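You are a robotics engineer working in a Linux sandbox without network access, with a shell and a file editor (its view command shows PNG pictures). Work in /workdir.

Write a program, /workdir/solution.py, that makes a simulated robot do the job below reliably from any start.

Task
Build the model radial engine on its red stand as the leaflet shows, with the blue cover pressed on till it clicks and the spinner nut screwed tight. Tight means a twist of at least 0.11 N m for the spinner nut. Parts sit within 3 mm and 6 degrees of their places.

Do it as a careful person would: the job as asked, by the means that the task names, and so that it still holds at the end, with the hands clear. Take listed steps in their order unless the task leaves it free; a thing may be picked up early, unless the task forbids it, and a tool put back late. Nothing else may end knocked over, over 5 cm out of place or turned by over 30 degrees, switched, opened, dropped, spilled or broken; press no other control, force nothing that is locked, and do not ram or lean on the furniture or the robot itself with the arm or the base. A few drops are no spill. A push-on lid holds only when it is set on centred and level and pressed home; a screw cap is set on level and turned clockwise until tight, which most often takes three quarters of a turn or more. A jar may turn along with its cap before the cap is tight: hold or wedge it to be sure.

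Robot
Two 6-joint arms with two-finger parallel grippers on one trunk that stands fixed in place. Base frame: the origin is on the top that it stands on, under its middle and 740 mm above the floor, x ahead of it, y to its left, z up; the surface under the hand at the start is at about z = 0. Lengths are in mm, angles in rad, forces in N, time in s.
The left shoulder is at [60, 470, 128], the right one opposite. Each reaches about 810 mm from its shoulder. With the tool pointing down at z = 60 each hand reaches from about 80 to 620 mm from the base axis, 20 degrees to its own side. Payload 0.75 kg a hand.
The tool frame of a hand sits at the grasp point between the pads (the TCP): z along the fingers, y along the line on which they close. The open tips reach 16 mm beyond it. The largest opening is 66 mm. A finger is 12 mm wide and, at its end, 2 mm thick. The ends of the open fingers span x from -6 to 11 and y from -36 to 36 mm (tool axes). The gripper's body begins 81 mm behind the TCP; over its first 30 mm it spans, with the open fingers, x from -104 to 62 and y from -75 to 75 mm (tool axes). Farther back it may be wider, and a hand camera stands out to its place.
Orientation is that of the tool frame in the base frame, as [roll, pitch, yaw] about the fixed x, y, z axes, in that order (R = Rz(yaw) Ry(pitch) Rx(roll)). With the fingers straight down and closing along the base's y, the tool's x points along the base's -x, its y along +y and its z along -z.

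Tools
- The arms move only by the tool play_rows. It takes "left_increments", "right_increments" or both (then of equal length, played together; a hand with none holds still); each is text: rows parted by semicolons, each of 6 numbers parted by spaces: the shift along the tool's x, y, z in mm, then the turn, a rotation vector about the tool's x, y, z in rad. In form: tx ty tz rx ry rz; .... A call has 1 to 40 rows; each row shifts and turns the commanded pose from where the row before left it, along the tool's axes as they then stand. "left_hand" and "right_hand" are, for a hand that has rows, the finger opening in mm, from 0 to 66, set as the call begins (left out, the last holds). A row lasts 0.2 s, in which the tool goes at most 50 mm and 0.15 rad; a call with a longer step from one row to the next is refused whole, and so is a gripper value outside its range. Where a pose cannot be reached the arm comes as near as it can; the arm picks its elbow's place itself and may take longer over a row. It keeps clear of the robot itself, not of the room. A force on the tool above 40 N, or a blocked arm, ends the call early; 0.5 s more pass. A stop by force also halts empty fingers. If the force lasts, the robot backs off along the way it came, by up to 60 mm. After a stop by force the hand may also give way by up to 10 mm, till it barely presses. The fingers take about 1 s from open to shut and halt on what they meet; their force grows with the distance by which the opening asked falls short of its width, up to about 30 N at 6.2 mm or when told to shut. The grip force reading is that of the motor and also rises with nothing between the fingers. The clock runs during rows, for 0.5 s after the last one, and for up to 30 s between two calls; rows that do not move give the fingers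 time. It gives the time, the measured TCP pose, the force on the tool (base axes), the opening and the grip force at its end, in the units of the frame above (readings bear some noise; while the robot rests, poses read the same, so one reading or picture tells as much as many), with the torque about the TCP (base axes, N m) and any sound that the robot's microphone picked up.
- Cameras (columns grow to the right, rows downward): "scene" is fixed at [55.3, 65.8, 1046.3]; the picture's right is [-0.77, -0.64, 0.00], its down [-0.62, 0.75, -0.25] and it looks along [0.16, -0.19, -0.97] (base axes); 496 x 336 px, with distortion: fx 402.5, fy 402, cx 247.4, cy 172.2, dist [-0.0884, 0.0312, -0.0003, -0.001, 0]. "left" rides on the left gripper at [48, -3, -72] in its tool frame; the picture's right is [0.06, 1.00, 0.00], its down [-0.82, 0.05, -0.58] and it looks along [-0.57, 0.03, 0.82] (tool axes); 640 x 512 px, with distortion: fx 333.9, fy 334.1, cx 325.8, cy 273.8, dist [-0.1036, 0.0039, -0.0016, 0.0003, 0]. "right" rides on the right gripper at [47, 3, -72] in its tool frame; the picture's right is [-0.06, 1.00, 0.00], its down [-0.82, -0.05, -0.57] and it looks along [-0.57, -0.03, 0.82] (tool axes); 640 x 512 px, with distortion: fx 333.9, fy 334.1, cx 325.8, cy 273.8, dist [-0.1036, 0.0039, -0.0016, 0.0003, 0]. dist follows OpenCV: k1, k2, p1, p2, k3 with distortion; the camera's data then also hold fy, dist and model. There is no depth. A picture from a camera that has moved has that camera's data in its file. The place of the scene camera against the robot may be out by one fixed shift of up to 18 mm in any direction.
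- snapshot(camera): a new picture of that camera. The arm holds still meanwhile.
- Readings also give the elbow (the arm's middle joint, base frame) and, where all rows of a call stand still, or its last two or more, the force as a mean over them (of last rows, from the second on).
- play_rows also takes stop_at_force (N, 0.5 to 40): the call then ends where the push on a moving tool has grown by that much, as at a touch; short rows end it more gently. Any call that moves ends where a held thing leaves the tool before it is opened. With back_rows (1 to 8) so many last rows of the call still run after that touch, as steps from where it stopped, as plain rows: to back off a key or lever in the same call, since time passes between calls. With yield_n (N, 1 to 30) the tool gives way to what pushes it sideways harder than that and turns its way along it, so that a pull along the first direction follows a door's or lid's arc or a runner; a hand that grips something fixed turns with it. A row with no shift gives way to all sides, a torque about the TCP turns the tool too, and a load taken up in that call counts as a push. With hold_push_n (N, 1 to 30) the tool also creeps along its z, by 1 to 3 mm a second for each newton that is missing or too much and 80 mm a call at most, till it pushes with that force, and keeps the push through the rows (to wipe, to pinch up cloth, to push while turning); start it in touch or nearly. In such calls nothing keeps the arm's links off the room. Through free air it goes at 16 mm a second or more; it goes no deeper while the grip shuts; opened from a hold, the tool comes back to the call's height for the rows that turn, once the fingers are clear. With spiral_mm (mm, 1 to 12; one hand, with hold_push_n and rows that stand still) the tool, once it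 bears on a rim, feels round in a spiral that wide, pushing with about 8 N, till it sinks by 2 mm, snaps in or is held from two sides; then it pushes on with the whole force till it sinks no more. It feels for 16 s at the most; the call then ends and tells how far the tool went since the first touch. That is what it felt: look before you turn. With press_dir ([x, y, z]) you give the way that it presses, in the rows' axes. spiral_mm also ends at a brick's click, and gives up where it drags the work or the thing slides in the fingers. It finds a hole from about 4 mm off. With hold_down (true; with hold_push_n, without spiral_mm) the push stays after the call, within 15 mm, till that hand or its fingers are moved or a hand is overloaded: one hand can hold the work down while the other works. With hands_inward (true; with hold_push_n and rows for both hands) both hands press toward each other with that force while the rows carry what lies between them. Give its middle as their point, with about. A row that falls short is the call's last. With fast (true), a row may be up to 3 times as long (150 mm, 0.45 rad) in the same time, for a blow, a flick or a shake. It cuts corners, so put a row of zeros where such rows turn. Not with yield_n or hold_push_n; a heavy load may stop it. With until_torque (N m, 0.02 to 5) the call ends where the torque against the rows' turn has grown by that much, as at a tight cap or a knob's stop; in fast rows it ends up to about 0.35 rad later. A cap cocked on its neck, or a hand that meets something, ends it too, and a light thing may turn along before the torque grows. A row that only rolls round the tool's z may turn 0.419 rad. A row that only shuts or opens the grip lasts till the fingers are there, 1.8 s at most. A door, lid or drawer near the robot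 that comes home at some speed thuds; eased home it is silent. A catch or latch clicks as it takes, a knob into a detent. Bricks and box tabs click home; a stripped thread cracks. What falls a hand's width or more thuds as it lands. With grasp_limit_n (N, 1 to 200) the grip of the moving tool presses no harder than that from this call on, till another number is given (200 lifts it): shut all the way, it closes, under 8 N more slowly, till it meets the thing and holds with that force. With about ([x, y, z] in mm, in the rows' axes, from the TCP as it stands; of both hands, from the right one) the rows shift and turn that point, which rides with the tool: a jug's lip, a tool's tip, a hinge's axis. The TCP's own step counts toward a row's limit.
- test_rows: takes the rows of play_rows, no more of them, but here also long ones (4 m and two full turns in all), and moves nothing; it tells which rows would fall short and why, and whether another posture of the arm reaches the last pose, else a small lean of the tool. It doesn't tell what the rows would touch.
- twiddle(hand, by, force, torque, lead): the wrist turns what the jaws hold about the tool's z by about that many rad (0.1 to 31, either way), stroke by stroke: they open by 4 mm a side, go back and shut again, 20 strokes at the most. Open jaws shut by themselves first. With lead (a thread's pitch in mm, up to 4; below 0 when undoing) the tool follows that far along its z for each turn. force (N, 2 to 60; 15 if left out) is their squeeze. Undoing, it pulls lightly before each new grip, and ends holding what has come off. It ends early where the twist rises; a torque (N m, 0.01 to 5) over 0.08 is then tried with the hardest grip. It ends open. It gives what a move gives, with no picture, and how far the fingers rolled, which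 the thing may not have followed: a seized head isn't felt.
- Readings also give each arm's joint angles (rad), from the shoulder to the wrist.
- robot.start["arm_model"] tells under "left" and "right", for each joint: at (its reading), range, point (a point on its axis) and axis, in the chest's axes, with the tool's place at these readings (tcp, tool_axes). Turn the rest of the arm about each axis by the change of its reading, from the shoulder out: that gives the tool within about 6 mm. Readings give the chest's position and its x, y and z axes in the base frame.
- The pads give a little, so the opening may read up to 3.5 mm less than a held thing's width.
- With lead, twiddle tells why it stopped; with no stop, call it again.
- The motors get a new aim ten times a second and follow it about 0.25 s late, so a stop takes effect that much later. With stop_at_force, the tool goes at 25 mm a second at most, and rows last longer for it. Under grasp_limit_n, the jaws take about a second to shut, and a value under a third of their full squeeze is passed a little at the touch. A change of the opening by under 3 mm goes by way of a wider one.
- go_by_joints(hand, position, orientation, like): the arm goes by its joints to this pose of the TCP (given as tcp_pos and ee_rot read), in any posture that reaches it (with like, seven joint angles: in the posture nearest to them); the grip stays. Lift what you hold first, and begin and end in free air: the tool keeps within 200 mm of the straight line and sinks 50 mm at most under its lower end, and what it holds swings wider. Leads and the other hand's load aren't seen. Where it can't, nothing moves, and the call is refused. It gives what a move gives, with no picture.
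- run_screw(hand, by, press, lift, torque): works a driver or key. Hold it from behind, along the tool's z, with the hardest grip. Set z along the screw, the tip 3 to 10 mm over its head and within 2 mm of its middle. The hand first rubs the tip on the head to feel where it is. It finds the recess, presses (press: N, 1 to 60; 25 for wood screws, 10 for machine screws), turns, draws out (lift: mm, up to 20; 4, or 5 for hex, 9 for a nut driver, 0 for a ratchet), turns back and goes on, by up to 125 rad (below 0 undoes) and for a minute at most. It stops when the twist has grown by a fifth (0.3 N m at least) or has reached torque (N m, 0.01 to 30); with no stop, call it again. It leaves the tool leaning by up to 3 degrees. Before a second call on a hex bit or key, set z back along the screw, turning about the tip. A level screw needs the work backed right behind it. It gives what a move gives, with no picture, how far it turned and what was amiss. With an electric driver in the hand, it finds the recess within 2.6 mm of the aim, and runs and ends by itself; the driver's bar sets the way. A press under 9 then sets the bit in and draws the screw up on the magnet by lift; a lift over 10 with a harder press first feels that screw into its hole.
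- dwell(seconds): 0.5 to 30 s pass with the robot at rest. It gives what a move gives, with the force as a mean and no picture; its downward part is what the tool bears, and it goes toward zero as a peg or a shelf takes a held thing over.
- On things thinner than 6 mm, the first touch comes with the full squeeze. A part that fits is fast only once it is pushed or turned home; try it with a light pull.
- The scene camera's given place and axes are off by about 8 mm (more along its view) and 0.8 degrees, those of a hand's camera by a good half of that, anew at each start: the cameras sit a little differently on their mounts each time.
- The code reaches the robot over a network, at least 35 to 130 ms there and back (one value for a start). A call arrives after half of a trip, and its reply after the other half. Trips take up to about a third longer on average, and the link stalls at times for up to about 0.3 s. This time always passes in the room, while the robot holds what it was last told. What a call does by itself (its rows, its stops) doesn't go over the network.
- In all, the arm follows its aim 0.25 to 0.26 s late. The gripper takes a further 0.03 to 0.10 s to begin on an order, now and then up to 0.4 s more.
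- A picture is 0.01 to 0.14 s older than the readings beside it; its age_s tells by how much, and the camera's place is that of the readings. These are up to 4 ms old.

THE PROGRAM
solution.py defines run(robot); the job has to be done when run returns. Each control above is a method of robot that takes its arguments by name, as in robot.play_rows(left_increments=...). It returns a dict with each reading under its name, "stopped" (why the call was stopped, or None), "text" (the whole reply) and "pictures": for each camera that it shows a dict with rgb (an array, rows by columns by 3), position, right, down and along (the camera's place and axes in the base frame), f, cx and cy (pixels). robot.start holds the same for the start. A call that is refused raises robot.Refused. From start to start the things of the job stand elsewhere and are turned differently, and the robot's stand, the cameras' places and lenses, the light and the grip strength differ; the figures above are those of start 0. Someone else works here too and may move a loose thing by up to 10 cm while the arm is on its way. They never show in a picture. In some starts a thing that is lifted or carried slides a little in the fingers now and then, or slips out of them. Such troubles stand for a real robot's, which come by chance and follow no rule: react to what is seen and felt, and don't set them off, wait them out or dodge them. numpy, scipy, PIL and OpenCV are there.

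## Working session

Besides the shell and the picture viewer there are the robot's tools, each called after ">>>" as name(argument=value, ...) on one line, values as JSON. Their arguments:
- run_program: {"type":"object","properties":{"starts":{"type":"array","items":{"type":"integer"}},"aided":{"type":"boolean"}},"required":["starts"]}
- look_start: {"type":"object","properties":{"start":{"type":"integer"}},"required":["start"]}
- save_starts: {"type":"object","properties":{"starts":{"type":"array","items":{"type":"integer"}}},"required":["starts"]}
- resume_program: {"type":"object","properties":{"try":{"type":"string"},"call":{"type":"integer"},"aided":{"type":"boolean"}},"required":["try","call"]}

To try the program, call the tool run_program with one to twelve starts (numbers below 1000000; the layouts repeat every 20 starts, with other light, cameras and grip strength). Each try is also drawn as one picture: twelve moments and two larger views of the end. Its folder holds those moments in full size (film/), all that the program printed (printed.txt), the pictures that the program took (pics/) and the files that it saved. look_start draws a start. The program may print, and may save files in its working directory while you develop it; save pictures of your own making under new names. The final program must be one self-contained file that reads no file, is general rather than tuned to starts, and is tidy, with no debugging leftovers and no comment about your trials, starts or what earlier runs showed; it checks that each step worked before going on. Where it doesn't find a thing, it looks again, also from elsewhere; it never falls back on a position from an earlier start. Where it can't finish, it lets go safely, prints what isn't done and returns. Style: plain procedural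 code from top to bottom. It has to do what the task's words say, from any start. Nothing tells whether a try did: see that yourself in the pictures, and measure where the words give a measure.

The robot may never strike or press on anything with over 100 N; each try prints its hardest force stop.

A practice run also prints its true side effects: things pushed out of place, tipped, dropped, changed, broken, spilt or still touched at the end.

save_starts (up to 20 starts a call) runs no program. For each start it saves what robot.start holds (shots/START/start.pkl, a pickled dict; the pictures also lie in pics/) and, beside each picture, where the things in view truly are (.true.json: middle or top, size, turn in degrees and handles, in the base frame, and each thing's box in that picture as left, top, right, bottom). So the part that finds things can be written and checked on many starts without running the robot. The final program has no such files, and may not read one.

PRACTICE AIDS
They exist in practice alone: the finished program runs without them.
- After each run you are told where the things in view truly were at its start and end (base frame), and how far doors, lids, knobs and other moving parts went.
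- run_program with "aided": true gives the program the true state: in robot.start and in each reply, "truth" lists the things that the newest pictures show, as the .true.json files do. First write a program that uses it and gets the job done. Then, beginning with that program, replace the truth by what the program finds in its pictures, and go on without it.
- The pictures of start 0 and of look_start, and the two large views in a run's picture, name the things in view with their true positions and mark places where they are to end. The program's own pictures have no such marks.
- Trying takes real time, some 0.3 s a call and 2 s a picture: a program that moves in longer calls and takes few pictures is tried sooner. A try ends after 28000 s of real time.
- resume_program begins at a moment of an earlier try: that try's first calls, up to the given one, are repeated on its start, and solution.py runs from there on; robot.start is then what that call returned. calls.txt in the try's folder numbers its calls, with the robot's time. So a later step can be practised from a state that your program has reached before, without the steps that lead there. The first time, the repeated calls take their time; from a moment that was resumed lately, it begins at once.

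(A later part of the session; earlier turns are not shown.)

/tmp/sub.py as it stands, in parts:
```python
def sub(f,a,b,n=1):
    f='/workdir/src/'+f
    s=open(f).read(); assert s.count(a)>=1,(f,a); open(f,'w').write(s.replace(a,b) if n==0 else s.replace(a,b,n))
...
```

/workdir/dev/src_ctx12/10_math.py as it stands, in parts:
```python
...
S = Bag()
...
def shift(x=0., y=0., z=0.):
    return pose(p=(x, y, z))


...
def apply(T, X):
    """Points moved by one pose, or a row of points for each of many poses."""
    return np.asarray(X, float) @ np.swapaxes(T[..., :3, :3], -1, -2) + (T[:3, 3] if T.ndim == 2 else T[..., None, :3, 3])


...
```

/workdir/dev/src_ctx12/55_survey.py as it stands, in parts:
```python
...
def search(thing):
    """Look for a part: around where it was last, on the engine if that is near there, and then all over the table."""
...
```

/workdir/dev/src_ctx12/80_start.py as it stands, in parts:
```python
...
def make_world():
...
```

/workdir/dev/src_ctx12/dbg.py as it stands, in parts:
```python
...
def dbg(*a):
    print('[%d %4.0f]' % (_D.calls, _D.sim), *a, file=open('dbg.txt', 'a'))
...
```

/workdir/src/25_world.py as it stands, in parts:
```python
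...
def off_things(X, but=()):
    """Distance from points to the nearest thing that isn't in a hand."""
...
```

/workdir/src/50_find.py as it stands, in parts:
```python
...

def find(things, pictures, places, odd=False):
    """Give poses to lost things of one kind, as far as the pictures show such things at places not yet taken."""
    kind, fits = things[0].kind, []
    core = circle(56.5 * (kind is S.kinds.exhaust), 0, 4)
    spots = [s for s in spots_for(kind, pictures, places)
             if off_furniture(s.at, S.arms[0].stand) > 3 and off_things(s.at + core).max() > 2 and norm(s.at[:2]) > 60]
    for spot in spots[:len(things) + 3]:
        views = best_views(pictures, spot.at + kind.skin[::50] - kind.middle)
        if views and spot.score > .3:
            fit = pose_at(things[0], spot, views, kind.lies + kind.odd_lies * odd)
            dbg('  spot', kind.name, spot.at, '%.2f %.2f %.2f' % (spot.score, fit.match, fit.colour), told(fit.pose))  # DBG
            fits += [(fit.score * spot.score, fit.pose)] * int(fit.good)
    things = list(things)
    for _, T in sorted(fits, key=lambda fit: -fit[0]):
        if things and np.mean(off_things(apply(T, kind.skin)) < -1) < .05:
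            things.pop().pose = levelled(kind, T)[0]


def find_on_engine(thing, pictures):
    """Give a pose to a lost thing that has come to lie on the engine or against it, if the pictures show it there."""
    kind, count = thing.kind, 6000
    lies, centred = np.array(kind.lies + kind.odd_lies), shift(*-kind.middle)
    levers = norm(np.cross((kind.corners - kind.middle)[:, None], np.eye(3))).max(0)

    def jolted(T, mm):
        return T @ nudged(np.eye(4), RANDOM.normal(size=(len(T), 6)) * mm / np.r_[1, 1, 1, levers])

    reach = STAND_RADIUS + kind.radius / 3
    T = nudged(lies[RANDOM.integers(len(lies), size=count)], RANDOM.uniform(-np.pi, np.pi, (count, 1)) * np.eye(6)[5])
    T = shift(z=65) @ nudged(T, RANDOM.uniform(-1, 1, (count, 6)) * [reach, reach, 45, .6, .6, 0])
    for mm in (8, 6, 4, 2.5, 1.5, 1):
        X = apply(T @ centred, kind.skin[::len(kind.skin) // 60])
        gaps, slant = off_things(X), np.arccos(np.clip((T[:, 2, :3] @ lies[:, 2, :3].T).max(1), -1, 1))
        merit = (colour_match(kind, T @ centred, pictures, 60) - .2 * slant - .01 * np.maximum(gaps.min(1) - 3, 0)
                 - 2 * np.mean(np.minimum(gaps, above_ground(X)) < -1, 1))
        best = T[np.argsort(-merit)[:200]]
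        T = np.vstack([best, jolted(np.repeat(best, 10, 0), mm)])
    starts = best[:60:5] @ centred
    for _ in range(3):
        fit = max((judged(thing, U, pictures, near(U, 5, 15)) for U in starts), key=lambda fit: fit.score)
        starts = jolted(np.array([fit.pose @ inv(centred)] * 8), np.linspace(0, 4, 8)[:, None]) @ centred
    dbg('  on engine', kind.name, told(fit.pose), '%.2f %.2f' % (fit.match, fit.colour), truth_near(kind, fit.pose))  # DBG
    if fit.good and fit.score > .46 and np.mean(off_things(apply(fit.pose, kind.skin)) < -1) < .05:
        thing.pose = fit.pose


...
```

```bash
cd /workdir; cat src/25_world.py src/40_fit.py src/dbg.py; cat dev/kk.py dev/xf.py dev/xf1.py; cat /tmp/sub.py
```

```text
# ---------------------------------------------------------------- keeping clear

MAT = 11.
BOARD = np.array([[-178., -280.], [102., 280.]])
LEAFLET_FOOT, LEAFLET_SPAN, LEAFLET_LEAN = 118., 225., 26 * DEG
POLE_RADIUS, POLE_ROOM = 48., 68.
RESTS = np.array(  # the board's wooden rests for the parts: middle, half sides, rounding and top
    [(x, -196, 3.5, 52, 0, 18) for x in (-11.5, 68.5)]
    + [(x, y, 8, 4, 0, 14) for y, xs in ((178, (-73, -11, 51)), (262, (-122, -60, 2, 64))) for x in xs]
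    + [(x, y, 0, 0, r, top) for x, y, disc, pin, tip in ((-80, -136, 12.5, 4.5, 26), (-84, -232, 20, 15, 22), (-146, -240, 9, 4.5, 26),
                                                         (-142, 48, 10.5, 3, 26), (-150, -128, 7, 3, 22), (-150, -184, 7, 2, 22))
       for r, top in ((disc, 18), (pin, tip))])


def off_board(X):
    """Signed distance from the board's outline."""
    d = np.abs(X[..., :2] - BOARD.mean(0)) - np.diff(BOARD, axis=0)[0] / 2
    return norm(np.maximum(d, 0)) + np.minimum(d.max(-1), 0)


def above_ground(X):
    out, up = off_board(X), X[..., 2] - MAT
    return np.minimum(X[..., 2], np.where((out > 0) & (up > 0), np.hypot(out, up), np.maximum(out, up)))


def off_rests(X):
    """Distance from the wooden rests on the board."""
    d, low = np.full(X.shape[:-1], FAR), X[..., 2] < RESTS[:, 5].max() + FAR
    Y = X[low][:, None]
    out = norm(np.maximum(np.abs(Y[..., :2] - RESTS[:, :2]) - RESTS[:, 2:4], 0)) - RESTS[:, 4]
    up = Y[..., 2] - RESTS[:, 5]
    d[low] = np.where((out > 0) & (up > 0), np.hypot(out, up), np.maximum(out - 3 * (out == 0), up)).min(1, initial=FAR)
    return d


def off_furniture(X, stand):
    """Distance from the leaflet behind the board, the robot's pole and the arms' bases."""
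    x, y, z = np.moveaxis(X, -1, 0)
    leaflet = np.maximum((LEAFLET_FOOT - x) * np.cos(LEAFLET_LEAN) + z * np.sin(LEAFLET_LEAN), np.abs(y) - LEAFLET_SPAN)
    pole = np.hypot(x + stand[0], y + stand[1]) - POLE_RADIUS + np.clip(z - 50, 0, 12)
    r = np.hypot(x + stand[0] - SHOULDER[0], np.abs(y + stand[1]) - SHOULDER[1])
    return np.minimum.reduce([leaflet, pole, np.maximum(r - 112, z - 86), np.maximum(r - 62, z - 175)])


def off_pole(arm, q):
    """Distance of the arm's long links from the axis of the robot's pole."""
    way = hinge(q[..., 0] + arm.zero[0], 0, 1)[..., :2, 0]
    return norm(arm.shoulder[:2] + way * np.minimum(-way @ arm.shoulder[:2], 1000 * stretch(q))[..., None])


def off_things(X, but=()):
    """Distance from points to the nearest thing that isn't in a hand."""
    d = np.full(X.shape[:-1], FAR)
    for thing in S.things:
        if thing.pose is not None and not thing.held and not any(thing is other for other in but):
            near = norm(X - thing.pose[:3, 3]) < thing.kind.radius + FAR
            if near.any():
                d[near] = np.minimum(d[near], distance_to(thing.kind, apply(inv(thing.pose), X[near])))
    return d


def on_stand(thing):
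    return norm(thing.pose[:2, 3] - S.engine.pose[:2, 3]) < STAND_RADIUS


def fingers(width):
    one = S.finger + [0, width / 2, 0]
    return np.vstack([one, one * [1, -1, 1]])


def off_shaft(T):
    """Distance of the gripper's body from the engine's shaft, which is thin enough to slip between its points."""
    X = apply(inv(T) @ S.engine.pose, np.outer(np.arange(SHAFT_TOP - 3, 70, -8), UP))
    d = np.abs(X[..., None, :] - BODY.mean(2)) - np.diff(BODY)[..., 0] / 2
    return (norm(np.maximum(d, 0)) + np.minimum(d.max(-1), 0)).min((-1, -2)) - 3.5


def clearance(arm, T, width, load=None, but=()):
    """Least distance of the hand and its load from everything, for each tool pose in T. The ground counts as nearer than it is."""
    points = [fingers(width), S.body]
    if load:
        points.append(apply(load.in_hand, load.kind.skin[::len(load.kind.skin) // 300 + 1]))
    X = apply(T, np.vstack(points))
    height = above_ground(X)
    room = np.minimum.reduce([height, 3 + height / 4, off_rests(X), off_furniture(X, arm.stand), off_things(X, but)])
    return np.minimum(room.min(-1), off_shaft(T))


def within_reach(arm, T, q):
    """Whether the arm is neither stretched, nor folded against itself, nor far over on the other's side, nor at the pole."""
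    return (in_range(q) & (q[..., 2] > .6) & (q[..., 2] + .2 * q[..., 4] < 2.85) & (np.abs(q[..., 5]) < 2.75)
            & ((T[..., 1, 3] + arm.stand[1]) * arm.side > -190) & (off_pole(arm, q) > POLE_ROOM))


def free_way(arm, a, b, width, care):
    """Whether the hand stays clear between two postures; near them it may be as close to things as it is there."""
    path = np.array([a] + between(arm, a, b, 12, .1))
    T, pole = tool_at(arm, path), off_pole(arm, path)
    if pole.min() < min(pole[0], pole[-1], POLE_ROOM) - 5:
        return False
    ends = clearance(arm, T[[0, -1]], width, arm.load)
    moved = np.r_[0, np.cumsum(norm(np.diff(apply(T, [(0, 0, 16), (-80, 0, -90)]), axis=0)).max(1))]
    margin = np.minimum(12 * care, np.minimum(ends[0] + .2 * care * moved, ends[1] + .2 * care * (moved[-1] - moved)) - 1.5)
    return all(np.all(clearance(arm, T[k::4], width, arm.load) >= margin[k::4]) for k in range(min(4, len(T))))


def outlets(arm, q, width, care):
    """A posture, and the roomy ones that it leads to by raising the arm, drawing it in or swinging it aside."""
    steps = np.array([(0, -.05, 0), (0, -.11, 0), (0, -.2, 0), (0, -.35, 0), (0, -.25, .2), (0, -.5, .35), (0, -.75, .5),
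                      (0, -.1, -.25), (.15, -.15, 0), (-.15, -.15, 0), (.15, -.05, 0), (-.15, -.05, 0)])
    return [q] + [p for p in q + np.c_[steps, 0 * steps] if np.all(p[1:3] > LOWEST[1:3]) and p[2] < HIGHEST[2]
                  and clearance(arm, tool_at(arm, p), width, arm.load) > 10 * care and free_way(arm, q, p, width, care)]


def route(arm, goal, width):
    """Postures on a free way to goal; None if there is none."""
    if free_way(arm, arm.q, goal, width, 1):
        return [arm.q, goal]
    for care in (1, .4):
        ways = [[arm.q, a, b, goal] for b, a in product(outlets(arm, goal, width, care), outlets(arm, arm.q, width, care))]
        for way in sorted(ways, key=lambda way: norm(np.diff(way, axis=0)[:, :3]).sum()):
            if free_way(arm, way[1], way[2], width, care):
                return way
    return None


def travel(arm, goal, grip=None):
    """Go through free air to the joint angles of goal."""
    for _ in range(3):
        if not arm.aim_known:
            inch(arm, np.zeros(6))
        stops = route(arm, goal, arm.width if grip is None else max(grip, arm.width))
        if stops is None:
            raise Trouble('no free way for the %s hand' % arm.name)
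        pace = (22., .1) if arm.load else (36., .125)
        path = [q for a, b in zip(stops, stops[1:]) if np.any(a != b) for q in between(arm, a, b, *pace)]
        if follow(arm, path or [goal], grip, 1):
            return
    raise Trouble('the %s arm was stopped on its way' % arm.name)


# ---------------------------------------------------------------- fitting shapes to pictures

def in_the_open(kind, X, eye):
    """Which points this shape does not hide from the eye; all in the shape's frame."""
    steps = np.r_[1.2:8:.9, 8:min(2 * kind.radius, 110):1.8]
    return distance_to(kind, X[:, None] + unit(eye - X)[:, None] * steps[:, None]).min(1) > -.35


def outline(kind, eye, count):
    """Points on the edges that show from eye, and for each the way across it, square to the line of sight."""
    X, along, a, b = np.moveaxis(kind.edges, 1, 0)
    ray = unit(eye - X)
    fa, fb = np.sum(a * ray, 1), np.sum(b * ray, 1)
    across = np.cross(along, ray)
    sharp = np.sum(a * b, 1) < .8
    shows = (fa * fb <= 0) | (sharp & (np.minimum(fa, fb) > .12))
    if kind.paints[0] == 'brass':  # seen at a slant, polished walls mirror what is behind them
        shows = np.where(sharp, np.maximum(fa, fb) > .35, shows)
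    i = np.nonzero(shows & (norm(across) > .35))[0]
    i = i[np.linspace(0, len(i) - 1, min(len(i), int(1.5 * count))).astype(int)]
    i = i[in_the_open(kind, X[i], eye)]
    return X[i], unit(across[i]) * np.sign(np.sum(across[i] * (a + b)[i], 1))[:, None]


def unobstructed(pic, X, thing, among):
    """Which points lie in the picture, hidden neither by the fingers nor by other things."""
    eye = pic.camera[:3, 3]
    shown = sample(pic.free, project(pic, X)) > 0
    if thing.held:
        in_picture = sample(pic.names + 1, project(pic, X)) > 0
        shown |= in_picture & (np.abs(apply(pic.mount @ inv(pic.camera), X)[:, 1]) < pic.width / 2 - .3)
    for other in among:
        if other is not thing and other.pose is not None:
            Y, e = apply(inv(other.pose), X), apply(inv(other.pose), eye)
            ray = unit(e - Y)
            t = np.maximum(-np.sum(Y * ray, 1), 0)
            i = np.nonzero(shown & (norm(Y + ray * t[:, None]) < other.kind.radius))[0]
            steps = np.maximum(t[i, None] + np.arange(-other.kind.radius, other.kind.radius, 2), 2)
            shown[i] = distance_to(other.kind, Y[i, None] + ray[i, None] * steps[..., None]).min(1, initial=FAR) > 0
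    return shown


def edge_profiles(thing, T, pic, reach, count, among):
    """For points of the outline: how strong an edge the picture has at each half pixel across it."""
    eye = pic.camera[:3, 3]
    X, across = outline(thing.kind, apply(inv(T), eye), count)
    X, across = apply(T, X), across @ T[:3, :3].T
    shown = unobstructed(pic, X, thing, among)
    X, across = X[shown], across[shown]
    uv = project(pic, X)
    step = project(pic, X + .1 * across) - uv
    along = unit(project(pic, X + .1 * np.cross(across, unit(eye - X))) - uv)
    normal = along[:, ::-1] * [1, -1]
    size = np.sum(step * normal, 1) * 10
    at = uv[:, None] + normal[:, None] * np.arange(-reach - 1, reach + 1.1, .5)[:, None]
    values = sum(sample(pic.tones, at + along[:, None] * side) for side in (-1.5, 0, 1.5)) / 3
    inside = np.all((at > 2) & (at < np.array(pic.free.shape[::-1]) - 3), -1)
    change = norm(values[:, 3:-1] - values[:, 1:-3]) * inside[:, 2:-2] / (values.mean((1, 2))[:, None] + 20)
    return X, across / np.maximum(np.abs(size), .01)[:, None], np.where((size < 0)[:, None], change[:, ::-1], change)


def edge_peaks(change):
    """Where each profile has its edges, to a fraction of a pixel, and how much each counts."""
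    before, here, after = change[:, :-2], change[:, 1:-1], change[:, 2:]
    bulge = np.maximum(2 * here - before - after, 1e-6)
    places = (np.arange(here.shape[1]) - here.shape[1] // 2 + np.clip((after - before) / bulge / 2, -.5, .5)) / 2
    strength = np.maximum(here - .025, 0)
    return places, (here >= before) & (here > after), strength / (strength + .15) * here / (change.max(1, keepdims=True) + .02)


def fit_shape(thing, T, pictures, prior, stages=(7, 4, 2.5), count=260, among=None, riders=()):
    """The pose near T at which the outline of the thing, and of those that ride on it, lies on edges.
    prior(T) gives further residuals."""
    for reach in stages:
        shapes = [(thing, T, count)] + [(rider, T @ inv(thing.pose) @ rider.pose, count // 6) for rider in riders]
        lines = [edge_profiles(one, U, pic, np.ceil(reach), n, S.things if among is None else among)
                 for one, U, n in shapes for pic in pictures]
        X, across, change = [np.concatenate(parts) for parts in zip(*lines)]
        if len(X) < 12:
            return Bag(pose=T, match=0., points=0, weight=np.zeros((6, 6)))
        places, peak, strength = edge_peaks(change)
        J = np.c_[across, np.cross(X - T[:3, 3], across)] / np.sum(across ** 2, 1)[:, None]
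        r = prior(T)
        P = np.array([prior(nudged(T, d)) - r for d in np.eye(6) * 1e-4]).T * 1e4
        d = np.zeros(6)
        for width in np.geomspace(.5 * reach, max(.18 * reach, .6), 8):
            off = places - (J @ d)[:, None]
            pull = peak * strength * np.exp(-.5 * (off / width) ** 2)
            total = pull.sum(1)
            W = total / (total + .08) / (4 * width ** 2)
            H = (J.T * W) @ J + P.T @ P
            d += np.linalg.solve(H, (J.T * W) @ (np.sum(pull * off, 1) / (total + 1e-9)) - P.T @ (r + P @ d))
        T = nudged(T, d)
    return Bag(pose=T, match=np.mean(total / (total + .15)), points=len(X), weight=H)


def near(T, mm, degrees, axes=np.eye(4)):
    """A prior that ties a pose to T, within so much along and about the given axes."""
    scale = np.r_[np.broadcast_to(mm, 3), np.broadcast_to(degrees, 3) * DEG]
    return lambda U: (difference(U, T).reshape(2, 3) @ axes[:3, :3]).ravel() / scale


import pickle as _pk, time as _tm, os as _os
np.set_printoptions(precision=2, suppress=True, linewidth=200)
_D = Bag(pics=[], t0=_tm.process_time(), truth=None, sim=0, n=0, calls=0, log=[], aims=[], C=None)
def dbg(*a):
    print('[%d %4.0f]' % (_D.calls, _D.sim), *a, file=open('dbg.txt', 'a'))
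def told(T, ref=None):
    d = difference(T, np.eye(4) if ref is None else ref)
    if ref is None and tilt(T) < 1: d[3:] = np.r_[rotvec(T @ turn(z=-heading(T)))[:2], heading(T)]
    return '(%.1f %.1f %.1f | %.1f %.1f %.1f)' % (*d[:3], *d[3:] / DEG)
def keep(arm, pic):
    _D.n += 1
    flush_pics(1)
    png = cv2.imencode('.jpg', pic.rgb[:, :, ::-1], [cv2.IMWRITE_JPEG_QUALITY, 97, cv2.IMWRITE_JPEG_SAMPLING_FACTOR, cv2.IMWRITE_JPEG_SAMPLING_FACTOR_444])[1]
    _D.pics.append((dict(n=_D.n, call=_D.calls, arm=arm.name, truth=_D.truth, stand=arm.stand.copy(), given=arm.given_mount, model=arm.model.copy(), tag=getattr(S, 'tag', ''),
                         png=png, before=world_state(), green=getattr(arm, 'green', None)), pic))
def world_state():
    return [{k: v for k, v in vars(t).items() if k != 'kind'} for t in S.things]
def flush_pics(more=0):
    if not more: _pk.dump((_D.log, _D.aims + [[a.aim for a in S.arms]]), open('log.pkl', 'wb'))
    _os.makedirs('k', exist_ok=True)
    while _D.pics:
        d, pic = _D.pics.pop(0)
        d.update({k: v for k, v in vars(pic).items() if not (isinstance(v, np.ndarray) and v.size > 5000)})
        d['after'] = world_state()
        _pk.dump(d, open('k/%04d.pkl' % d['call'], 'wb'))
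def save_state(tag):
    _os.makedirs('st', exist_ok=True)
    if not _os.path.exists('st/views.pkl'):
        _pk.dump([Bag(**{**vars(v), 'names': cv2.imencode('.png', v.names)[1]}) for v in S.views], open('st/views.pkl', 'wb'))
    _pk.dump(([{k: v for k, v in vars(a).items() if k != 'load'} for a in S.arms], world_state(), S.cover_fast, _D.C, tag), open('st/%04d.pkl' % _D.calls, 'wb'))
    dbg('STATE', tag, 'cpu %.0f' % (_tm.process_time() - _D.t0))
def load_state(robot, folder, n):
    S.robot, S.settles = robot, []
    make_world()
    arms, things, S.cover_fast, _D.C, tag = _pk.load(open('%s/st/%04d.pkl' % (folder, n), 'rb'))
    S.arms = [Bag(load=None, **a) for a in arms]
    for t, d in zip(S.things, things):
        vars(t).update(d)
        if t.pose is not None: t.pose = pose(Rotation.from_matrix(t.pose[:3, :3]).as_matrix(), t.pose[:3, 3])
    S.views = _pk.load(open(folder + '/st/views.pkl', 'rb'))
    for v in S.views: v.names = cv2.imdecode(v.names, 0)
    _D.calls = n
    return tag
_call = call
def call(control, **args):
    flush_pics(1)
    _D.aims.append([getattr(a, 'aim', np.zeros(6)).copy() for a in S.arms])
    r = _call(control, **args)
    _D.calls += 1; _D.sim = r.get('time_s', _D.sim); _D.truth = r.get('truth', _D.truth)
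    for t in _D.truth or []:
        if t['name'] == 'engine project board' and _D.C is None: _D.C = np.r_[t['centre'][:2], 0] + [38, 0, 0]
    for arm in S.arms:
        if arm.name + '_force' in r: _D.log.append((_D.calls, _D.sim, arm.name, control, getattr(S, 'tag', ''), arm.q.copy(), np.array(r[arm.name + '_force'] + r[arm.name + '_ft_torque']), arm.width, arm.squeeze))
    _D.last = r
    odd = {k: v for k, v in r.items() if not k.startswith(('left_', 'right_', 'chest', 'left joints', 'right joints')) and k not in ('stopped', 'text', 'time_s', 'truth', 'pictures', 'taken')}
    if odd or r['stopped']: dbg('   reply', control, r['stopped'], odd)
    return r
def truth_near(kind, T):
    if not _D.truth or _D.C is None: return ''
    c = apply(T, kind.middle)
    same = [(np.array(t['centre']) - _D.C, t['yaw'], t['tilt']) for t in _D.truth if t['name'] == kind.name]
    if not same: return 'T:unseen'
    p, yaw, tl = min(same, key=lambda s: norm(s[0] - c))
    eng = [t for t in _D.truth if t['name'] == 'crankcase']
    return 'T:%+.0f %+.0f %+.0f z%d y%d t%d' % (*(p - c), p[2], yaw, tl) + (' E%d %d %d' % (*(np.array(eng[0]['centre']) - _D.C)[:2], eng[0]['yaw'] + 90) if eng else '')
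_run = run
def run(robot):
    try: _run(robot)
    finally:
        dbg('END', 'cpu %.0f' % (_tm.process_time() - _D.t0)); flush_pics()
def resume_from(folder, n, then=None):
    global set_up, take_stock
    def set_up(robot):
        dbg('RESUMED', load_state(robot, '/workdir/runs/' + folder, n))
        if then: then()
    def take_stock(): pass
"""tools for the pictures kept by debug builds"""
import sys,glob,pickle,os
sys.path.insert(0,'/workdir/dev')
_src=''.join(open(f).read() for f in sorted(glob.glob('/workdir/src/[0-9]*.py')))
exec(compile(_src,'src','exec'))
from mont import mont
np.set_printoptions(precision=2, suppress=True, linewidth=190)
QUIET=[False]
def dbg(*a):
    if not QUIET[0]: print(*a)
def keep(*a): pass
def truth_near(*a): return ''
def told(T, ref=None):
    d = difference(T, np.eye(4) if ref is None else ref)
    if ref is None and tilt(T) < 1: d[3:] = np.r_[rotvec(T @ turn(z=-heading(T)))[:2], heading(T)]
    return '(%.1f %.1f %.1f | %.1f %.1f %.1f)' % (*d[:3], *d[3:] / DEG)
def K(run,call=None):
    f=run if call is None else glob.glob('/workdir/runs/%s*/k/%04d.pkl'%(run,call))[0]
    d=pickle.load(open(f,'rb')); p=Bag(**d); p.rgb=cv2.imdecode(d['png'],1)[:,:,::-1].copy(); return p
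def calls(run): return [int(os.path.basename(f)[:4]) for f in sorted(glob.glob('/workdir/runs/%s*/k/*.pkl'%run))]
def bgr(p,gamma=.75): return (255*(np.clip(p.rgb,0,255)/255)**gamma).astype('u1')[:,:,::-1].copy()
def zoom(p,X,half,s,lines=(),gamma=.75,flip=True,pts=(),uv=None):
    u,v=project(p,np.array(X,float)) if uv is None else uv; u0,v0=int(u-half),int(v-half)
    M=np.array([[s,0,-u0*s+(s-1)/2],[0,s,-v0*s+(s-1)/2]],float)
    im=cv2.warpAffine(bgr(p,gamma),M,(int(2*half*s),int(2*half*s)),flags=cv2.INTER_CUBIC)
    return over(p,im,M,lines,pts,flip)
def over(p,im,M,lines,pts,flip):
    for L in lines:
        col=(0,255,255)
        if isinstance(L,tuple): L,col=L
        uv=project(p,np.array(L,float))@M[:,:2].T+M[:,2]
        cv2.polylines(im,[np.int32(np.clip(uv,-1e5,1e5)*16)],False,col,1,cv2.LINE_AA,4)
    for L in pts:
        col=(0,0,255)
        if isinstance(L,tuple): L,col=L
        L=np.array(L,float)
        for uv in (project(p,L) if L.shape[1]==3 else L)@M[:,:2].T+M[:,2]:
            cv2.circle(im,tuple(np.int32(np.clip(uv,-1e5,1e5)*16).tolist()),8,col,-1,cv2.LINE_AA,4)
    return im[::-1,::-1].copy() if flip else im
def full(p,lines=(),pts=(),gamma=.75,flip=True): return over(p,bgr(p,gamma),np.eye(3)[:2],lines,pts,flip)
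def circ(c,r,z,n=64):
    a=np.linspace(0,2*np.pi,n+1); return np.c_[c[0]+r*np.cos(a),c[1]+r*np.sin(a),np.full(n+1,z)]
def plane(p,O,U,V,ur,vr,s,gamma=.7,step=5):
    us=np.arange(ur[0],ur[1],1/s); vs=np.arange(vr[1],vr[0],-1/s)
    X=np.array(O,float)+us[None,:,None]*np.array(U,float)+vs[:,None,None]*np.array(V,float)
    uv=project(p,X).astype('f4')
    im=cv2.remap(bgr(p,gamma),uv[...,0],uv[...,1],cv2.INTER_CUBIC)
    if step:
      for u in range(int(np.ceil(ur[0]/step))*step,int(ur[1])+1,step):
        for v in range(int(np.ceil(vr[0]/step))*step,int(vr[1])+1,step):
            cv2.circle(im,(int(round((u-ur[0])*s)),int(round((vr[1]-v)*s))),1,(0,0,255),-1)
        cv2.putText(im,str(u),(int((u-ur[0])*s)-8,im.shape[0]-3),0,.35,(0,255,255),1)
      for v in range(int(np.ceil(vr[0]/step))*step,int(vr[1])+1,step): cv2.putText(im,str(v),(1,int((vr[1]-v)*s)+4),0,.35,(0,255,255),1)
    return im
if __name__=='__main__' and sys.argv[0].endswith('kk.py'):
    run=sys.argv[1]; cs=[int(c) for c in sys.argv[4:]] or calls(run)
    mont([full(K(run,c)) for c in cs],'/workdir/v/a.png',int(sys.argv[2]),float(sys.argv[3]),cs)
def old_pics():
    out={}
    for k,p in pickle.load(open('/workdir/dev/pics4.pkl','rb')).items():
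        out[k]=Bag(rgb=np.float32(p['rgb']),K=p['K'],dist=p['D'],camera=pose(p['R'],p['c']),truth=p.get('truth'))
    return out
RUNS=sorted(os.path.basename(d) for d in glob.glob('/workdir/runs/01[01]_start*'))
def init():
    make_world()
def centre_of(run):
    n=int(run.split('start')[1])%20
    l=[l for l in open('/workdir/truth_all.txt') if 'crankcase' in l][n]
    return np.array([float(v) for v in l.split('[')[1].split(',')[:2]]+[0])
def kind_named(n): return ([k for k in vars(S.kinds).values() if k.name==n] or [None])[0]
def truth_of(p,C):
    out=[]
    for t in p.truth:
        k=kind_named(t['name'])
        if k is None or k is S.kinds.crankcase: continue
        mid=(k.corners.min(0)+k.corners.max(0))/2
        out.append(Bag(kind=k,centre=np.array(t['centre'])-C,yaw=t['yaw']*DEG,tilt=t['tilt']*DEG,mid=mid,pose=shift(*(np.array(t['centre'])-C))@turn(z=t['yaw']*DEG)@shift(*-mid)))
    return out
def load(run,tag=None):
    out=[]
    for c in calls(run):
        d=pickle.load(open('/workdir/runs/%s/k/%04d.pkl'%(run,c),'rb'))
        if tag is None or d['tag'].startswith(tag):
            p=K(run,c); p.run=run
            p.hand=Bag(lens=Bag(K=p.K,dist=p.dist,size=(512,640)),mount=p.mount,name=p.arm)
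            p.free=past_fingers(p.hand,p.width); out.append(p)
    return out
MATC=np.float32([62,95,76])
def prep(P):
    for arm in ('left','right'):
        m=[np.median(p.rgb[(p.green>0)&(p.free>0)],0) for p in P if p.arm==arm and p.tag=='survey' and ((p.green>0)&(p.free>0)).sum()>5000]
        for p in P:
            if p.arm==arm:
                p.mat=np.median(m,0); p.tones=cv2.GaussianBlur(p.rgb,(0,0),.6)*np.float32(MATC/p.mat); p.things=[]
    return P
def drawfit(p,thing,T,half=None,size=380,extra=()):
    X,a=outline(thing.kind,apply(inv(T),p.camera[:3,3]),500); X=apply(T,X); sh=unobstructed(p,X,thing,S.things)
    c=apply(T,(thing.kind.corners.min(0)+thing.kind.corners.max(0))/2)
    half=half or int(min(thing.kind.radius,70)*1.25*334/norm(c-p.camera[:3,3]))
    u,v=project(p,c); s=size/2/half; M=np.array([[s,0,-(u-half)*s],[0,s,-(v-half)*s]])
    im=cv2.warpAffine(bgr(p,.65),M,(size,size),flags=cv2.INTER_CUBIC)
    for Y,col in [(X[sh],(0,255,255))]+list(extra):
      for uv in project(p,Y)@M[:,:2].T+M[:,2]: cv2.circle(im,tuple(np.int32(np.clip(uv,-1e4,1e4)*16).tolist()),9,col,-1,cv2.LINE_AA,4)
    return im[::-1,::-1].copy()
def close_sets(run):
    P=prep(load(run)); C=centre_of(run); out=[]
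    for tag in dict.fromkeys(p.tag for p in P if p.tag.startswith('close')):
        ps=[p for p in P if p.tag==tag]; name=' '.join(tag.split()[1:-2]); xy=np.array(tag.split()[-2:],float)
        tr=[t for t in truth_of(ps[-1],C) if t.kind.name==name and norm(t.pose[:2,3]-xy)<6]
        if tr: out.append((tr[0],ps))
    return P,out
def restore(p,when='before'):
    """world and arm as they were at a kept picture; develops it"""
    if not hasattr(S,'kinds'): make_world()
    for t,d in zip(S.things,getattr(p,when)): vars(t).update({k:(v.copy() if isinstance(v,np.ndarray) else v) for k,v in d.items()})
    side=1 if p.arm=='left' else -1
    arm=Bag(name=p.arm,side=side,shoulder=SHOULDER*[1,side,1],drift=np.zeros(6),given_mount=p.given,lens=Bag(K=p.K,dist=p.dist,size=(512,640)),green=p.green,q=p.q,width=p.width)
    set_model(arm,p.model); arm.drift=joints_for(arm,p.camera@inv(arm.mount))-p.q
    arm.load=([t for t in S.things if t.held] or [None])[0]
    p.free=past_fingers(arm,p.width); rgb=p.rgb; develop(arm,p); p.rgb=rgb
    S.arms=[arm]
    return arm
def true_off(p,kind,T,C):
    c=apply(T,kind.middle); same=[(np.array(t['centre'])-C,t['yaw'],t['tilt']) for t in p.truth if t['name']==kind.name]
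    if not same: return None
    x,yaw,tl=min(same,key=lambda s:norm(s[0]-c)); return x-c,wrap(yaw-heading(T)/DEG,360),tl
def C_of(run):
    for c in calls(run)[:12]:
        for t in K(run,c).truth:
            if t['name']=='engine project board': return np.r_[t['centre'][:2],0]+[38,0,0]
def _flipped():
    take_readings(S.robot.start)
    for arm in S.arms:
        arm.aim, arm.aim_known = arm.q.copy(), False
    th = S.parts['cover'][0]
    th.pose, th.last = None, np.array(_AT)
def build():
    mount('cover', 0)
    dbg('COVER', S.parts['cover'][0].done, S.cover_fast)
def _flipped():
    take_readings(S.robot.start)
    for arm in S.arms:
        arm.aim, arm.aim_known = arm.q.copy(), False
    th = S.parts['cover'][0]
    th.pose, th.last = None, np.array(_AT)
def build():
    mount('cover', 0)
    dbg('COVER', S.parts['cover'][0].done, S.cover_fast)
_AT = (26., 128, 30); resume_from('031_start153', 304, _flipped)
def sub(f,a,b,n=1):
    f='/workdir/src/'+f
    s=open(f).read(); assert s.count(a)>=1,(f,a); open(f,'w').write(s.replace(a,b) if n==0 else s.replace(a,b,n))
def cut(f,a,b,new):
    """replace from the start of a up to (not including) b"""
    f='/workdir/src/'+f
    s=open(f).read(); i=s.index(a); j=s.index(b,i+1) if b else len(s); open(f,'w').write(s[:i]+new+s[j:])
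```

```bash
cd /workdir; cp -r src dev/src_ctx13; cat > /tmp/g.py <<'E'
exec(open('/workdir/dev/kk.py').read())
make_world()
for name,parts in S.parts.items():
    for t in S.things: t.pose=None
    th=parts[0]; th.pose=np.eye(4); k=th.kind
    out=[]
    for d in (0,1,2,4):
        T=shift(d,d/2,0)
        out.append('%.2f/%.2f'%(np.mean(off_things(apply(T,k.skin))<-1),np.mean(off_things(apply(T,k.skin-2*k.normals))<-1)))
    print(name,out)
E
./py /tmp/g.py; cat src/15_shapes.py
```

```text
exhaust ['0.00/1.00', '0.03/0.95', '0.16/0.73', '0.23/0.54']
cylinder ['0.00/0.72', '0.00/0.63', '0.11/0.51', '0.21/0.42']
cover ['0.00/0.90', '0.04/0.85', '0.10/0.77', '0.13/0.71']
ignition ['0.00/0.73', '0.07/0.64', '0.17/0.51', '0.21/0.23']
housing ['0.00/0.90', '0.07/0.83', '0.22/0.65', '0.26/0.53']
propeller ['0.00/0.62', '0.01/0.61', '0.03/0.57', '0.10/0.47']
spacer ['0.00/0.74', '0.05/0.70', '0.13/0.57', '0.16/0.47']
nut ['0.00/0.87', '0.06/0.81', '0.20/0.63', '0.24/0.51']


# ---------------------------------------------------------------- shapes

SECTOR = 2 * np.pi / 7
SHAFT_TOP = 135.
FAR = 14.


def solid(corners, triangles, distance, paint, T=np.eye(4)):
    """A piece of a shape: its mesh, wound outwards, its signed distance and its colour."""
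    return Bag(corners=apply(T, corners), triangles=np.array(triangles), paint=paint,
               distance=lambda X: distance(apply(inv(T), X)))


def hull(corners, paint, T=np.eye(4)):
    corners = np.array(corners, float)
    convex = ConvexHull(corners)
    planes, triangles = convex.equations, convex.simplices
    a, b, c = corners[triangles.T]
    inwards = np.sum(np.cross(b - a, c - a) * planes[:, :3], 1) < 0
    triangles = np.where(inwards[:, None], triangles[:, ::-1], triangles)
    return solid(corners, triangles, lambda X: (X @ planes[:, :3].T + planes[:, 3]).max(-1), paint, T)


def prism(outline, low, high, paint, T=np.eye(4)):
    return hull([(x, y, z) for x, y, *_ in outline for z in (low, high)], paint, T)


def box(xs, ys, zs, paint, T=np.eye(4)):
    return prism([(x, y) for x in xs for y in ys], *zs, paint, T)


def lathe(profile, paint, T=np.eye(4)):
    """A body turned about z; its profile of (r, z) runs anticlockwise."""
    a = np.array(profile, float)
    b = np.roll(a, -1, 0)
    n = int(np.clip(12 * np.sqrt(a[:, 0].max()), 16, 80))
    i, j = [m.ravel() for m in np.mgrid[:len(a), :n]]
    quads = np.c_[i * n + j, i * n + (j + 1) % n, (i + 1) % len(a) * n + (j + 1) % n, (i + 1) % len(a) * n + j]

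    def distance(X):
        p = np.stack([np.hypot(X[..., 0], X[..., 1]) + 1e-6, X[..., 2]], -1)
        nearest, inside = np.inf, False
        for c, d in zip(a, b - a):
            e = p - c
            if c[0] or d[0]:
                nearest = np.minimum(nearest, norm(e - np.clip(e @ d / (d @ d), 0, 1)[..., None] * d))
            inside = inside ^ (((e[..., 1] >= 0) != (e[..., 1] >= d[1])) & ((e[..., 0] * d[1] - e[..., 1] * d[0]) * d[1] < 0))
        return np.where(inside, -nearest, nearest)

    return solid(np.vstack([circle(r, z, n) for r, z in a]), np.vstack([quads[:, :3], quads[:, [0, 2, 3]]]), distance, paint, T)


def tube(inner, outer, low, high, paint, T=np.eye(4)):
    return lathe([(inner, low), (outer, low), (outer, high), (inner, high)], paint, T)


def rod(a, b, radius, paint):
    d = np.array(b, float) - a
    return tube(0, radius, 0, norm(d), paint, shift(*a) @ turn(z=np.arctan2(d[1], d[0])) @ turn(y=np.arccos(unit(d)[2])))


def spread(weights, count):
    """count indices, spread evenly over the weights, and how far into its own weight each one lies."""
    total = np.cumsum(weights)
    at = (np.arange(count) + .5) * total[-1] / count
    index = np.searchsorted(total, at)
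    return index, (total[index] - at) / weights[index]


def skin_and_edges(piece, density):
    """Points on the faces (point, normal) and on the edges (point, direction, both faces' normals)."""
    a, b, c = piece.corners[piece.triangles.T]
    area = norm(np.cross(b - a, c - a)) / 2
    normals, real = unit(np.cross(b - a, c - a)), np.nonzero(area > 1e-6)[0]
    i, u = spread(area, int(area.sum() * density) + 8)
    u, v = np.sqrt(u)[:, None], (np.arange(len(i)) * .618034 % 1)[:, None]
    skin = np.stack([a[i] + u * ((1 - v) * (b - a)[i] + v * (c - a)[i]), normals[i]], 1)
    owner = {(t[k], t[k - 1]): f for f, t in zip(real, piece.triangles[real].tolist()) for k in range(3)}
    m, n, f, g = np.array([(m, n, f, owner[n, m]) for (m, n), f in owner.items()
                           if m < n and (n, m) in owner and normals[f] @ normals[owner[n, m]] < .9999]).T
    d = piece.corners[n] - piece.corners[m]
    i, u = spread(norm(d), int(norm(d).sum() * np.sqrt(density)) + 8)
    return skin, np.stack([piece.corners[m[i]] + u[:, None] * d[i], unit(d[i]), normals[f[i]], normals[g[i]]], 1)


def shape(pieces, density=.6, headings=1, **facts):
    """Pieces joined: points on the faces and edges that lie bare, and a grid of signed distances."""
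    corners = np.vstack([p.corners for p in pieces])
    low = np.floor(corners.min(0) - FAR)
    field = np.full(np.int32(corners.max(0) + FAR + 2 - low), FAR, np.float32)
    for p in pieces:
        cells = tuple(slice(int(a), int(b)) for a, b in zip(p.corners.min(0) - FAR - low, p.corners.max(0) + FAR + 1 - low))
        field[cells] = np.minimum(field[cells], p.distance(np.moveaxis(np.mgrid[cells], 0, -1) + low))

    skins, edges, paints = [], [], []
    for piece in pieces:
        def bare(X):
            return np.min([p.distance(X) for p in pieces if p is not piece] + [np.ones(len(X))], 0) > .02

        skin, edge = skin_and_edges(piece, density)
        X, _, a, b = np.moveaxis(edge, 1, 0)
        X, aside = X + .1 * unit(a + b), .3 * unit(a - b) * (np.sum(a * b, 1) < .9)[:, None]
        skins.append(skin[bare(skin[:, 0] + .3 * skin[:, 1])])
        edges.append(edge[bare(X + aside) & bare(X - aside)])
        paints += [piece.paint] * len(skins[-1])
    skin, normals = np.moveaxis(np.vstack(skins), 1, 0)
    return Bag(field=field, low=low, skin=skin, normals=normals, paints=np.array(paints), edges=np.vstack(edges),
               corners=corners[ConvexHull(corners).vertices], radius=norm(corners).max(), middle=(corners.min(0) + corners.max(0)) / 2,
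               headings=headings, **facts)


def distance_to(kind, X):
    """Signed distance from points in a shape's own frame to that shape, FAR at the most."""
    return map_coordinates(kind.field, np.moveaxis(X - kind.low, -1, 0), order=1, cval=FAR)


def cylinder_pieces():
    pieces = [box((-28.6, -24.4), (-8, 8), (-9, 8.8), 'steel'), box((-24.6, -17.9), (-5.1, 5.1), (-9, 8.8), 'steel'),
              tube(0, 11.5, -18.1, 10.6, 'black', turn(y=np.pi / 2)), box((10.6, 22.4), (-12.2, 12.2), (-12, 11.6), 'steel')]
    for s in (-1, 1):
        pieces += [box((18.9, 28), (4 * s, 10.5 * s), (5.6, 16), 'black'), rod((-17.7, 3 * s, 13.4), (21, 7.5 * s, 15), .8, 'steel')]
    return pieces


def crankcase_pieces():
    pieces = [lathe([(0, 11), (70, 11), (70, 20), (67, 23), (0, 23)], 'red'), tube(0, 33, 43, 48, 'steel'), tube(0, 20, 23, 43, 'black'),
              prism(circle(24.3 / np.cos(SECTOR / 2), 0, 7), 47, 67, 'steel', turn(z=SECTOR / 2)),
              tube(0, 5, 66, 106, 'steel'), tube(0, 3, 105, SHAFT_TOP, 'steel')]
    for k in range(7):
        pieces.append(prism([(24, 9), (31.9, 9), (29.8, 14.4), (26.9, 19.3), (22, 13.1)], 47, 67, 'steel', turn(z=k * SECTOR)))
        pieces += [box((30, 32.5), (6 * s, 9.2 * s), (47, 67), 'steel', turn(z=k * SECTOR)) for s in (-1, 1)]
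    for k in (.5, 2.5, 4.5, 5.5):
        pieces += [box((43, 63), (-4, 4), (22, 33), 'black', turn(z=k * SECTOR)), box((43, 50), (-4, 4), (22, 44), 'black', turn(z=k * SECTOR))]
    return pieces


def propeller_pieces():
    stations = [(10, 5.6, 4.8, 35), (22, 6.3, 4.3, 35), (36, 9.2, 3.4, 30), (52, 11.6, 2.8, 24), (72, 12.8, 2.3, 19),
                (98, 11.6, 1.8, 14), (115, 8.9, 1.5, 12), (127, 5.5, 1.1, 11), (135, 1, .5, 10)]
    sections = [apply(shift(x, 0, 6) @ turn(x=pitch * DEG) @ turn(y=np.pi / 2), circle(1, 0, 12) * [thick, wide, 0])
                for x, wide, thick, pitch in stations]
    return [tube(3.6, 12.9, 0, 12, 'wood')] + [hull(np.vstack(pair), 'wood', turn(z=a)) for pair in zip(sections, sections[1:]) for a in (0, np.pi)]


def make_kinds():
    """The kit. Round parts have their origin in the middle of their underside."""
    level, flipped = [np.eye(4)], [turn(x=np.pi)]
    on_side = [turn(z=a * DEG) @ turn(y=np.pi / 2) for a in range(0, 360, 30)]
    rolls = [[turn(z=a) @ turn(x=roll * DEG) for a in (0, np.pi)] for roll in (0, 90, -90, 180)]
    cover = [(5.3, 0), (31.9, 0), (31.9, 6.8), (15.9, 7), (15.9, 18.6), (14.9, 19.6), (5.3, 19.6)]
    housing = [(5.2, 0), (16.7, 0), (16.4, 5), (15.3, 10), (13.05, 14.7), (10.1, 18.4), (5.2, 18.4)]
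    nut = [(0, 0), (12.8, 0), (12.8, 10.2), (11.3, 10.2), (10.8, 13), (9.2, 17.5), (5.5, 21.8), (2, 23.7), (0, 24)]
    kinds = Bag(
        fingertips=shape([hull((FINGER[:2].reshape(-1, 3) + [0, 33, 0]) * [1, side, 1], 'black') for side in (-1, 1)], name='fingertips'),
        crankcase=shape(crankcase_pieces(), .4, name='crankcase'),
        exhaust=shape([lathe(circle(5, 0, 20)[:, :2] + [56.5, 5], 'copper')], .3, name='exhaust ring', lies=level, odd_lies=[]),
        cylinder=shape(cylinder_pieces(), name='finned cylinder', headings=12, lies=sum(rolls[:3], []),
                       odd_lies=rolls[3] + [turn(z=a * DEG) @ turn(y=-np.pi / 2) for a in range(0, 360, 30)]),
        cover=shape([lathe(cover, 'blue')], name='blue cover', lies=level, odd_lies=flipped),
        ignition=shape([tube(16.9, 22.4, 0, 9.5, 'brass')], name='ignition ring', lies=level, odd_lies=[]),
        housing=shape([lathe(housing, 'steel')], name='gear housing', lies=level, odd_lies=flipped + on_side),
        propeller=shape(propeller_pieces(), .3, name='wooden propeller', headings=45, lies=level, odd_lies=[]),
        spacer=shape([lathe([(3.6, 0), (11.45, 0), (11.4, 8), (3.6, 8)], 'black')], name='hub spacer', lies=level, odd_lies=on_side[:6]),
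        nut=shape([lathe(nut, 'brass')], name='spinner nut', lies=level, odd_lies=on_side))
    kinds.housing.paints[np.abs(kinds.housing.normals[:, 2]) < .9] = 'shiny'
    return kinds


FINGERTIP, PADS = np.array([3.1, 0, 16]), np.array([3., 0, 10])
FINGER = np.array([[(x, y, z) for x in xs for y in ys] for xs, ys, z in (
    ((-1.9, 8.1), (.2, 1.8), 16), ((-9.3, 13.5), (1.8, 11.4), -9), ((-24, 24), (4, 28), -50), ((-30, 30), (5, 40), -81))], float)
BODY = np.array([((-45, 30), (-75, 75), (-111, -81)), ((30, 64), (-22, 22), (-110, -76)),
                 ((-120, -45), (-32, 32), (-145, -92)), ((-45, 45), (-40, 40), (-240, -111))], float)


def make_hand():
    """Points on a finger, and on the gripper's body and the wrist, in tool axes."""
    tip, root = hull(FINGER[:2].reshape(-1, 3), ''), hull(FINGER[1:].reshape(-1, 3), '')
    finger = [skin_and_edges(piece, density)[which][:, 0]
              for piece, which, density in ((tip, 0, .1), (tip, 1, .3), (root, 0, .012), (root, 1, .02))]
    return np.vstack(finger), np.vstack([points[:, 0] for spans in BODY for points in skin_and_edges(box(*spans, ''), .004)])
```

```bash
cd /workdir; cat > /tmp/e.py <<'E'
exec(open('/tmp/sub.py').read())
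sub('50_find.py','''def find(things, pictures, places, odd=False):''','''def has_room(kind, T):
    """Whether a shape at T keeps out of the things that are known."""
    return np.mean(off_things(apply(T, kind.skin - 2 * kind.normals)) < -1) < .05


def find(things, pictures, places, odd=False):''')
sub('50_find.py','if things and np.mean(off_things(apply(T, kind.skin)) < -1) < .05:','if things and has_room(kind, T):')
sub('50_find.py','fit.score > .46 and np.mean(off_things(apply(fit.pose, kind.skin)) < -1) < .05:','fit.score > .46 and has_room(kind, fit.pose):')
E
python3 /tmp/e.py; grep -n "in hand" runs/039_start235/dbg.txt | head -20; sed -n '/STATE cylinder 5/,/TROUBLE/p' runs/039_start235/dbg.txt | cut -c1-200 | head -40; ls runs | tr '\n' ' '
```

```text
50:[59  105]    in hand  (-0.7 -0.3 -0.9 | 0.4 0.3 0.7) 0.72 0.85 [0.67 0.67] w 9.2 
51:[63  117]    in hand  (-0.7 -0.3 -0.5 | 0.9 0.4 0.8) 0.71 0.89 [0.67 0.67] w 9.2 
53:[66  124]    in hand  (-0.7 -0.4 -0.0 | 1.1 0.4 0.9) 0.58 0.81 [0.52 0.53] w 9.2 
59:[83  140]    in hand  (-0.8 -0.8 0.1 | 1.8 0.4 0.9) 0.60 0.78 [0.53 0.55] w 9.2 
72:[102  175]    in hand  (0.4 0.2 -0.4 | -1.0 1.2 -0.2) 0.54 0.76 [0.48 0.48] w 22.2 
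73:[106  187]    in hand  (-0.2 0.2 -0.2 | -0.0 -0.5 0.2) 0.53 0.88 [0.5  0.51] w 22.2 
78:[119  199]    in hand  (0.5 0.1 -0.2 | 0.3 1.7 0.2) 0.54 0.90 [0.51 0.51] w 22.2 
89:[138  232]    in hand  (-0.2 -0.0 -0.4 | 1.3 -0.2 0.7) 0.54 0.79 [0.48 0.49] w 22.2 
90:[142  243]    in hand  (0.3 0.1 -0.5 | -0.6 1.5 0.0) 0.56 0.93 [0.54 0.54] w 22.2 
96:[149  252]    in hand SLID (-0.1 0.1 0.2 | 5.9 1.2 0.7) 0.55 0.93 [0.34 0.53] w 22.1 
100:[152  255]    in hand  (0.1 -0.0 0.1 | 0.3 4.4 0.4) 0.52 0.92 [0.5  0.51] w 22.1 
110:[171  289]    in hand  (-0.3 0.0 0.3 | 0.4 -0.1 0.4) 0.50 0.84 [0.45 0.46] w 21.9 
111:[174  296]    in hand  (-0.2 0.0 0.2 | 0.5 0.2 0.5) 0.53 0.92 [0.51 0.51] w 21.8 
117:[188  310]    in hand  (0.0 -0.0 -0.1 | 0.8 0.8 0.4) 0.53 0.91 [0.5  0.51] w 21.9 
129:[208  343]    in hand  (-0.5 0.0 -0.0 | 0.3 0.1 0.1) 0.55 0.81 [0.49 0.5 ] w 22.2 
130:[212  356]    in hand SLID (4.0 -0.4 7.6 | 3.3 19.7 6.3) 0.20 0.68 [0.1  0.17] w 21.8 
137:[224  368]    in hand SLID (8.0 -0.0 12.7 | -5.2 36.8 -7.4) 0.24 0.84 [0.09 0.22] w 21.8 
141:[227  372]    in hand SLID (5.2 -1.0 8.6 | 2.8 18.6 3.4) 0.20 0.75 [0.1  0.17] w 21.8 
144:[231  376]    in hand SLID (3.3 0.1 11.5 | 8.0 43.6 -3.2) 0.33 0.84 [0.1 0.3] w 21.8 
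147:[236  394]    in hand SLID (-4.9 -0.1 2.7 | 5.2 6.6 -2.1) 0.56 0.89 [0.23 0.52] w 21.8 
[275  455] STATE cylinder 5 cpu 43
[275  455] MOVE left finned cylinder (-201.8 115.5 12.0 | -0.0 -0.0 -109.3) seat 1.3 grip (-4.9 -1.9 10.8 | 10.0 -0.0 -0.0)
[278  464]    place finned cylinder (-195.6 115.6 12.0 | 0.9 -0.2 -109.0) moved (6.2 0.1 -0.0 | 0.9 -0.2 0.4) 0.02 0.04 
[278  464] TROUBLE the finned cylinder is not where it was 
002_start4 003_start6 004_start16 005_start12 005_start3 006_start14 007_start16 008_start16 009_start16 010_start20 010_start23 011_start21 011_start22 011_start24 011_start25 011_start29 011_start32 011_start33 011_start35 011_start36 011_start38 012_start16 013_start41 013_start52 013_start56 014_start41 015_start41 016_start41 017_start43 017_start48 017_start60 018_start43 019_start43 020_start43 021_start43 022_start43 023_start43 024_start100 024_start101 024_start102 024_start103 024_start104 024_start105 024_start106 024_start107 024_start108 024_start109 025_start110 025_start111 025_start112 025_start113 025_start114 025_start115 025_start116 025_start117 025_start118 025_start119 025_start120 025_start125 026_start119 027_start119 028_start110 029_start126 029_start127 029_start128 029_start129 029_start130 029_start131 029_start132 029_start133 029_start134 029_start135 029_start137 029_start139 030_start140 030_start141 030_start142 030_start143 030_start144 030_start145 030_start146 030_start147 030_start148 030_start149 030_start150 030_start151 031_start152 031_start153 031_start154 031_start155 031_start156 031_start157 031_start158 031_start159 032_start160 032_start162 032_start163 032_start164 032_start172 032_start173 032_start174 032_start175 032_start176 032_start177 032_start178 032_start179 033_start163 034_start200 034_start201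 034_start202 034_start203 034_start204 034_start205 034_start206 034_start207 034_start208 034_start209 034_start210 034_start211 035_start212 035_start213 035_start214 035_start215 035_start216 035_start217 035_start218 035_start219 035_start220 035_start221 036_start212 037_start221 038_start153 039_start232 039_start233 039_start234 039_start235 039_start236 039_start237 039_start238 039_start239 039_start240 039_start245 039_start249 039_start251 
```

```bash
cd /workdir; cat > /tmp/low.py <<'E'
import re,glob,os
for d in sorted(glob.glob('/workdir/runs/0[23][0-9]_*')):
    if int(os.path.basename(d)[:3])<29: continue
    f=d+'/dbg.txt'
    if not os.path.exists(f): continue
    mv=''
    for l in open(f):
        if 'MOVE' in l: mv=' '.join(l.split('MOVE')[1].split()[:3])+(' park' if 'park' in l else ' seat')
        m=re.search(r'\[(\d+) .*in hand.*\) (\d\.\d\d) (\d\.\d\d|nan)',l)
        if m and float(m[2])<.46: print(os.path.basename(d),m[1],mv,m[2],m[3],'SLID' in l, len(glob.glob(d+'/k/%04d.pkl'%int(m[1]))))
E
python3 /tmp/low.py | awk '{print}' | head -80; python3 /tmp/low.py | wc -l
```

```text
029_start126 206 left finned cylinder seat 0.43 0.74 False 1
030_start144 158 left finned cylinder seat 0.41 0.64 True 1
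031_start153 109 right finned cylinder seat 0.45 0.90 False 1
031_start154 91 left finned cylinder seat 0.43 0.74 False 1
031_start154 530 right hub spacer park 0.23 0.98 True 1
031_start154 534 right hub spacer park 0.28 0.96 True 1
031_start159 292 left finned cylinder park 0.40 0.80 False 1
031_start159 295 left finned cylinder park 0.44 0.68 False 1
032_start164 187 left finned cylinder seat 0.00 0.42 False 1
032_start177 136 left finned cylinder seat 0.45 0.91 False 1
032_start178 343 left finned cylinder seat 0.40 0.66 True 1
035_start214 98 left finned cylinder seat 0.44 0.68 False 1
035_start217 653 right spinner nut park 0.29 0.87 False 1
035_start217 656 right spinner nut park 0.26 0.99 True 1
035_start218 103 left finned cylinder seat 0.00 0.82 False 1
035_start220 608 right spinner nut seat 0.45 0.94 False 1
035_start220 619 right spinner nut seat 0.44 0.90 False 1
038_start153 354 right blue cover seat 0.45 0.90 False 1
039_start235 212 left finned cylinder seat 0.20 0.68 True 1
039_start235 224 left finned cylinder seat 0.24 0.84 True 1
039_start235 227 left finned cylinder seat 0.20 0.75 True 1
039_start235 231 left finned cylinder seat 0.33 0.84 True 1
039_start237 339 left finned cylinder park 0.40 0.80 False 1
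039_start237 342 left finned cylinder park 0.38 0.78 False 1
039_start251 226 left finned cylinder park 0.44 0.80 False 1
25
```

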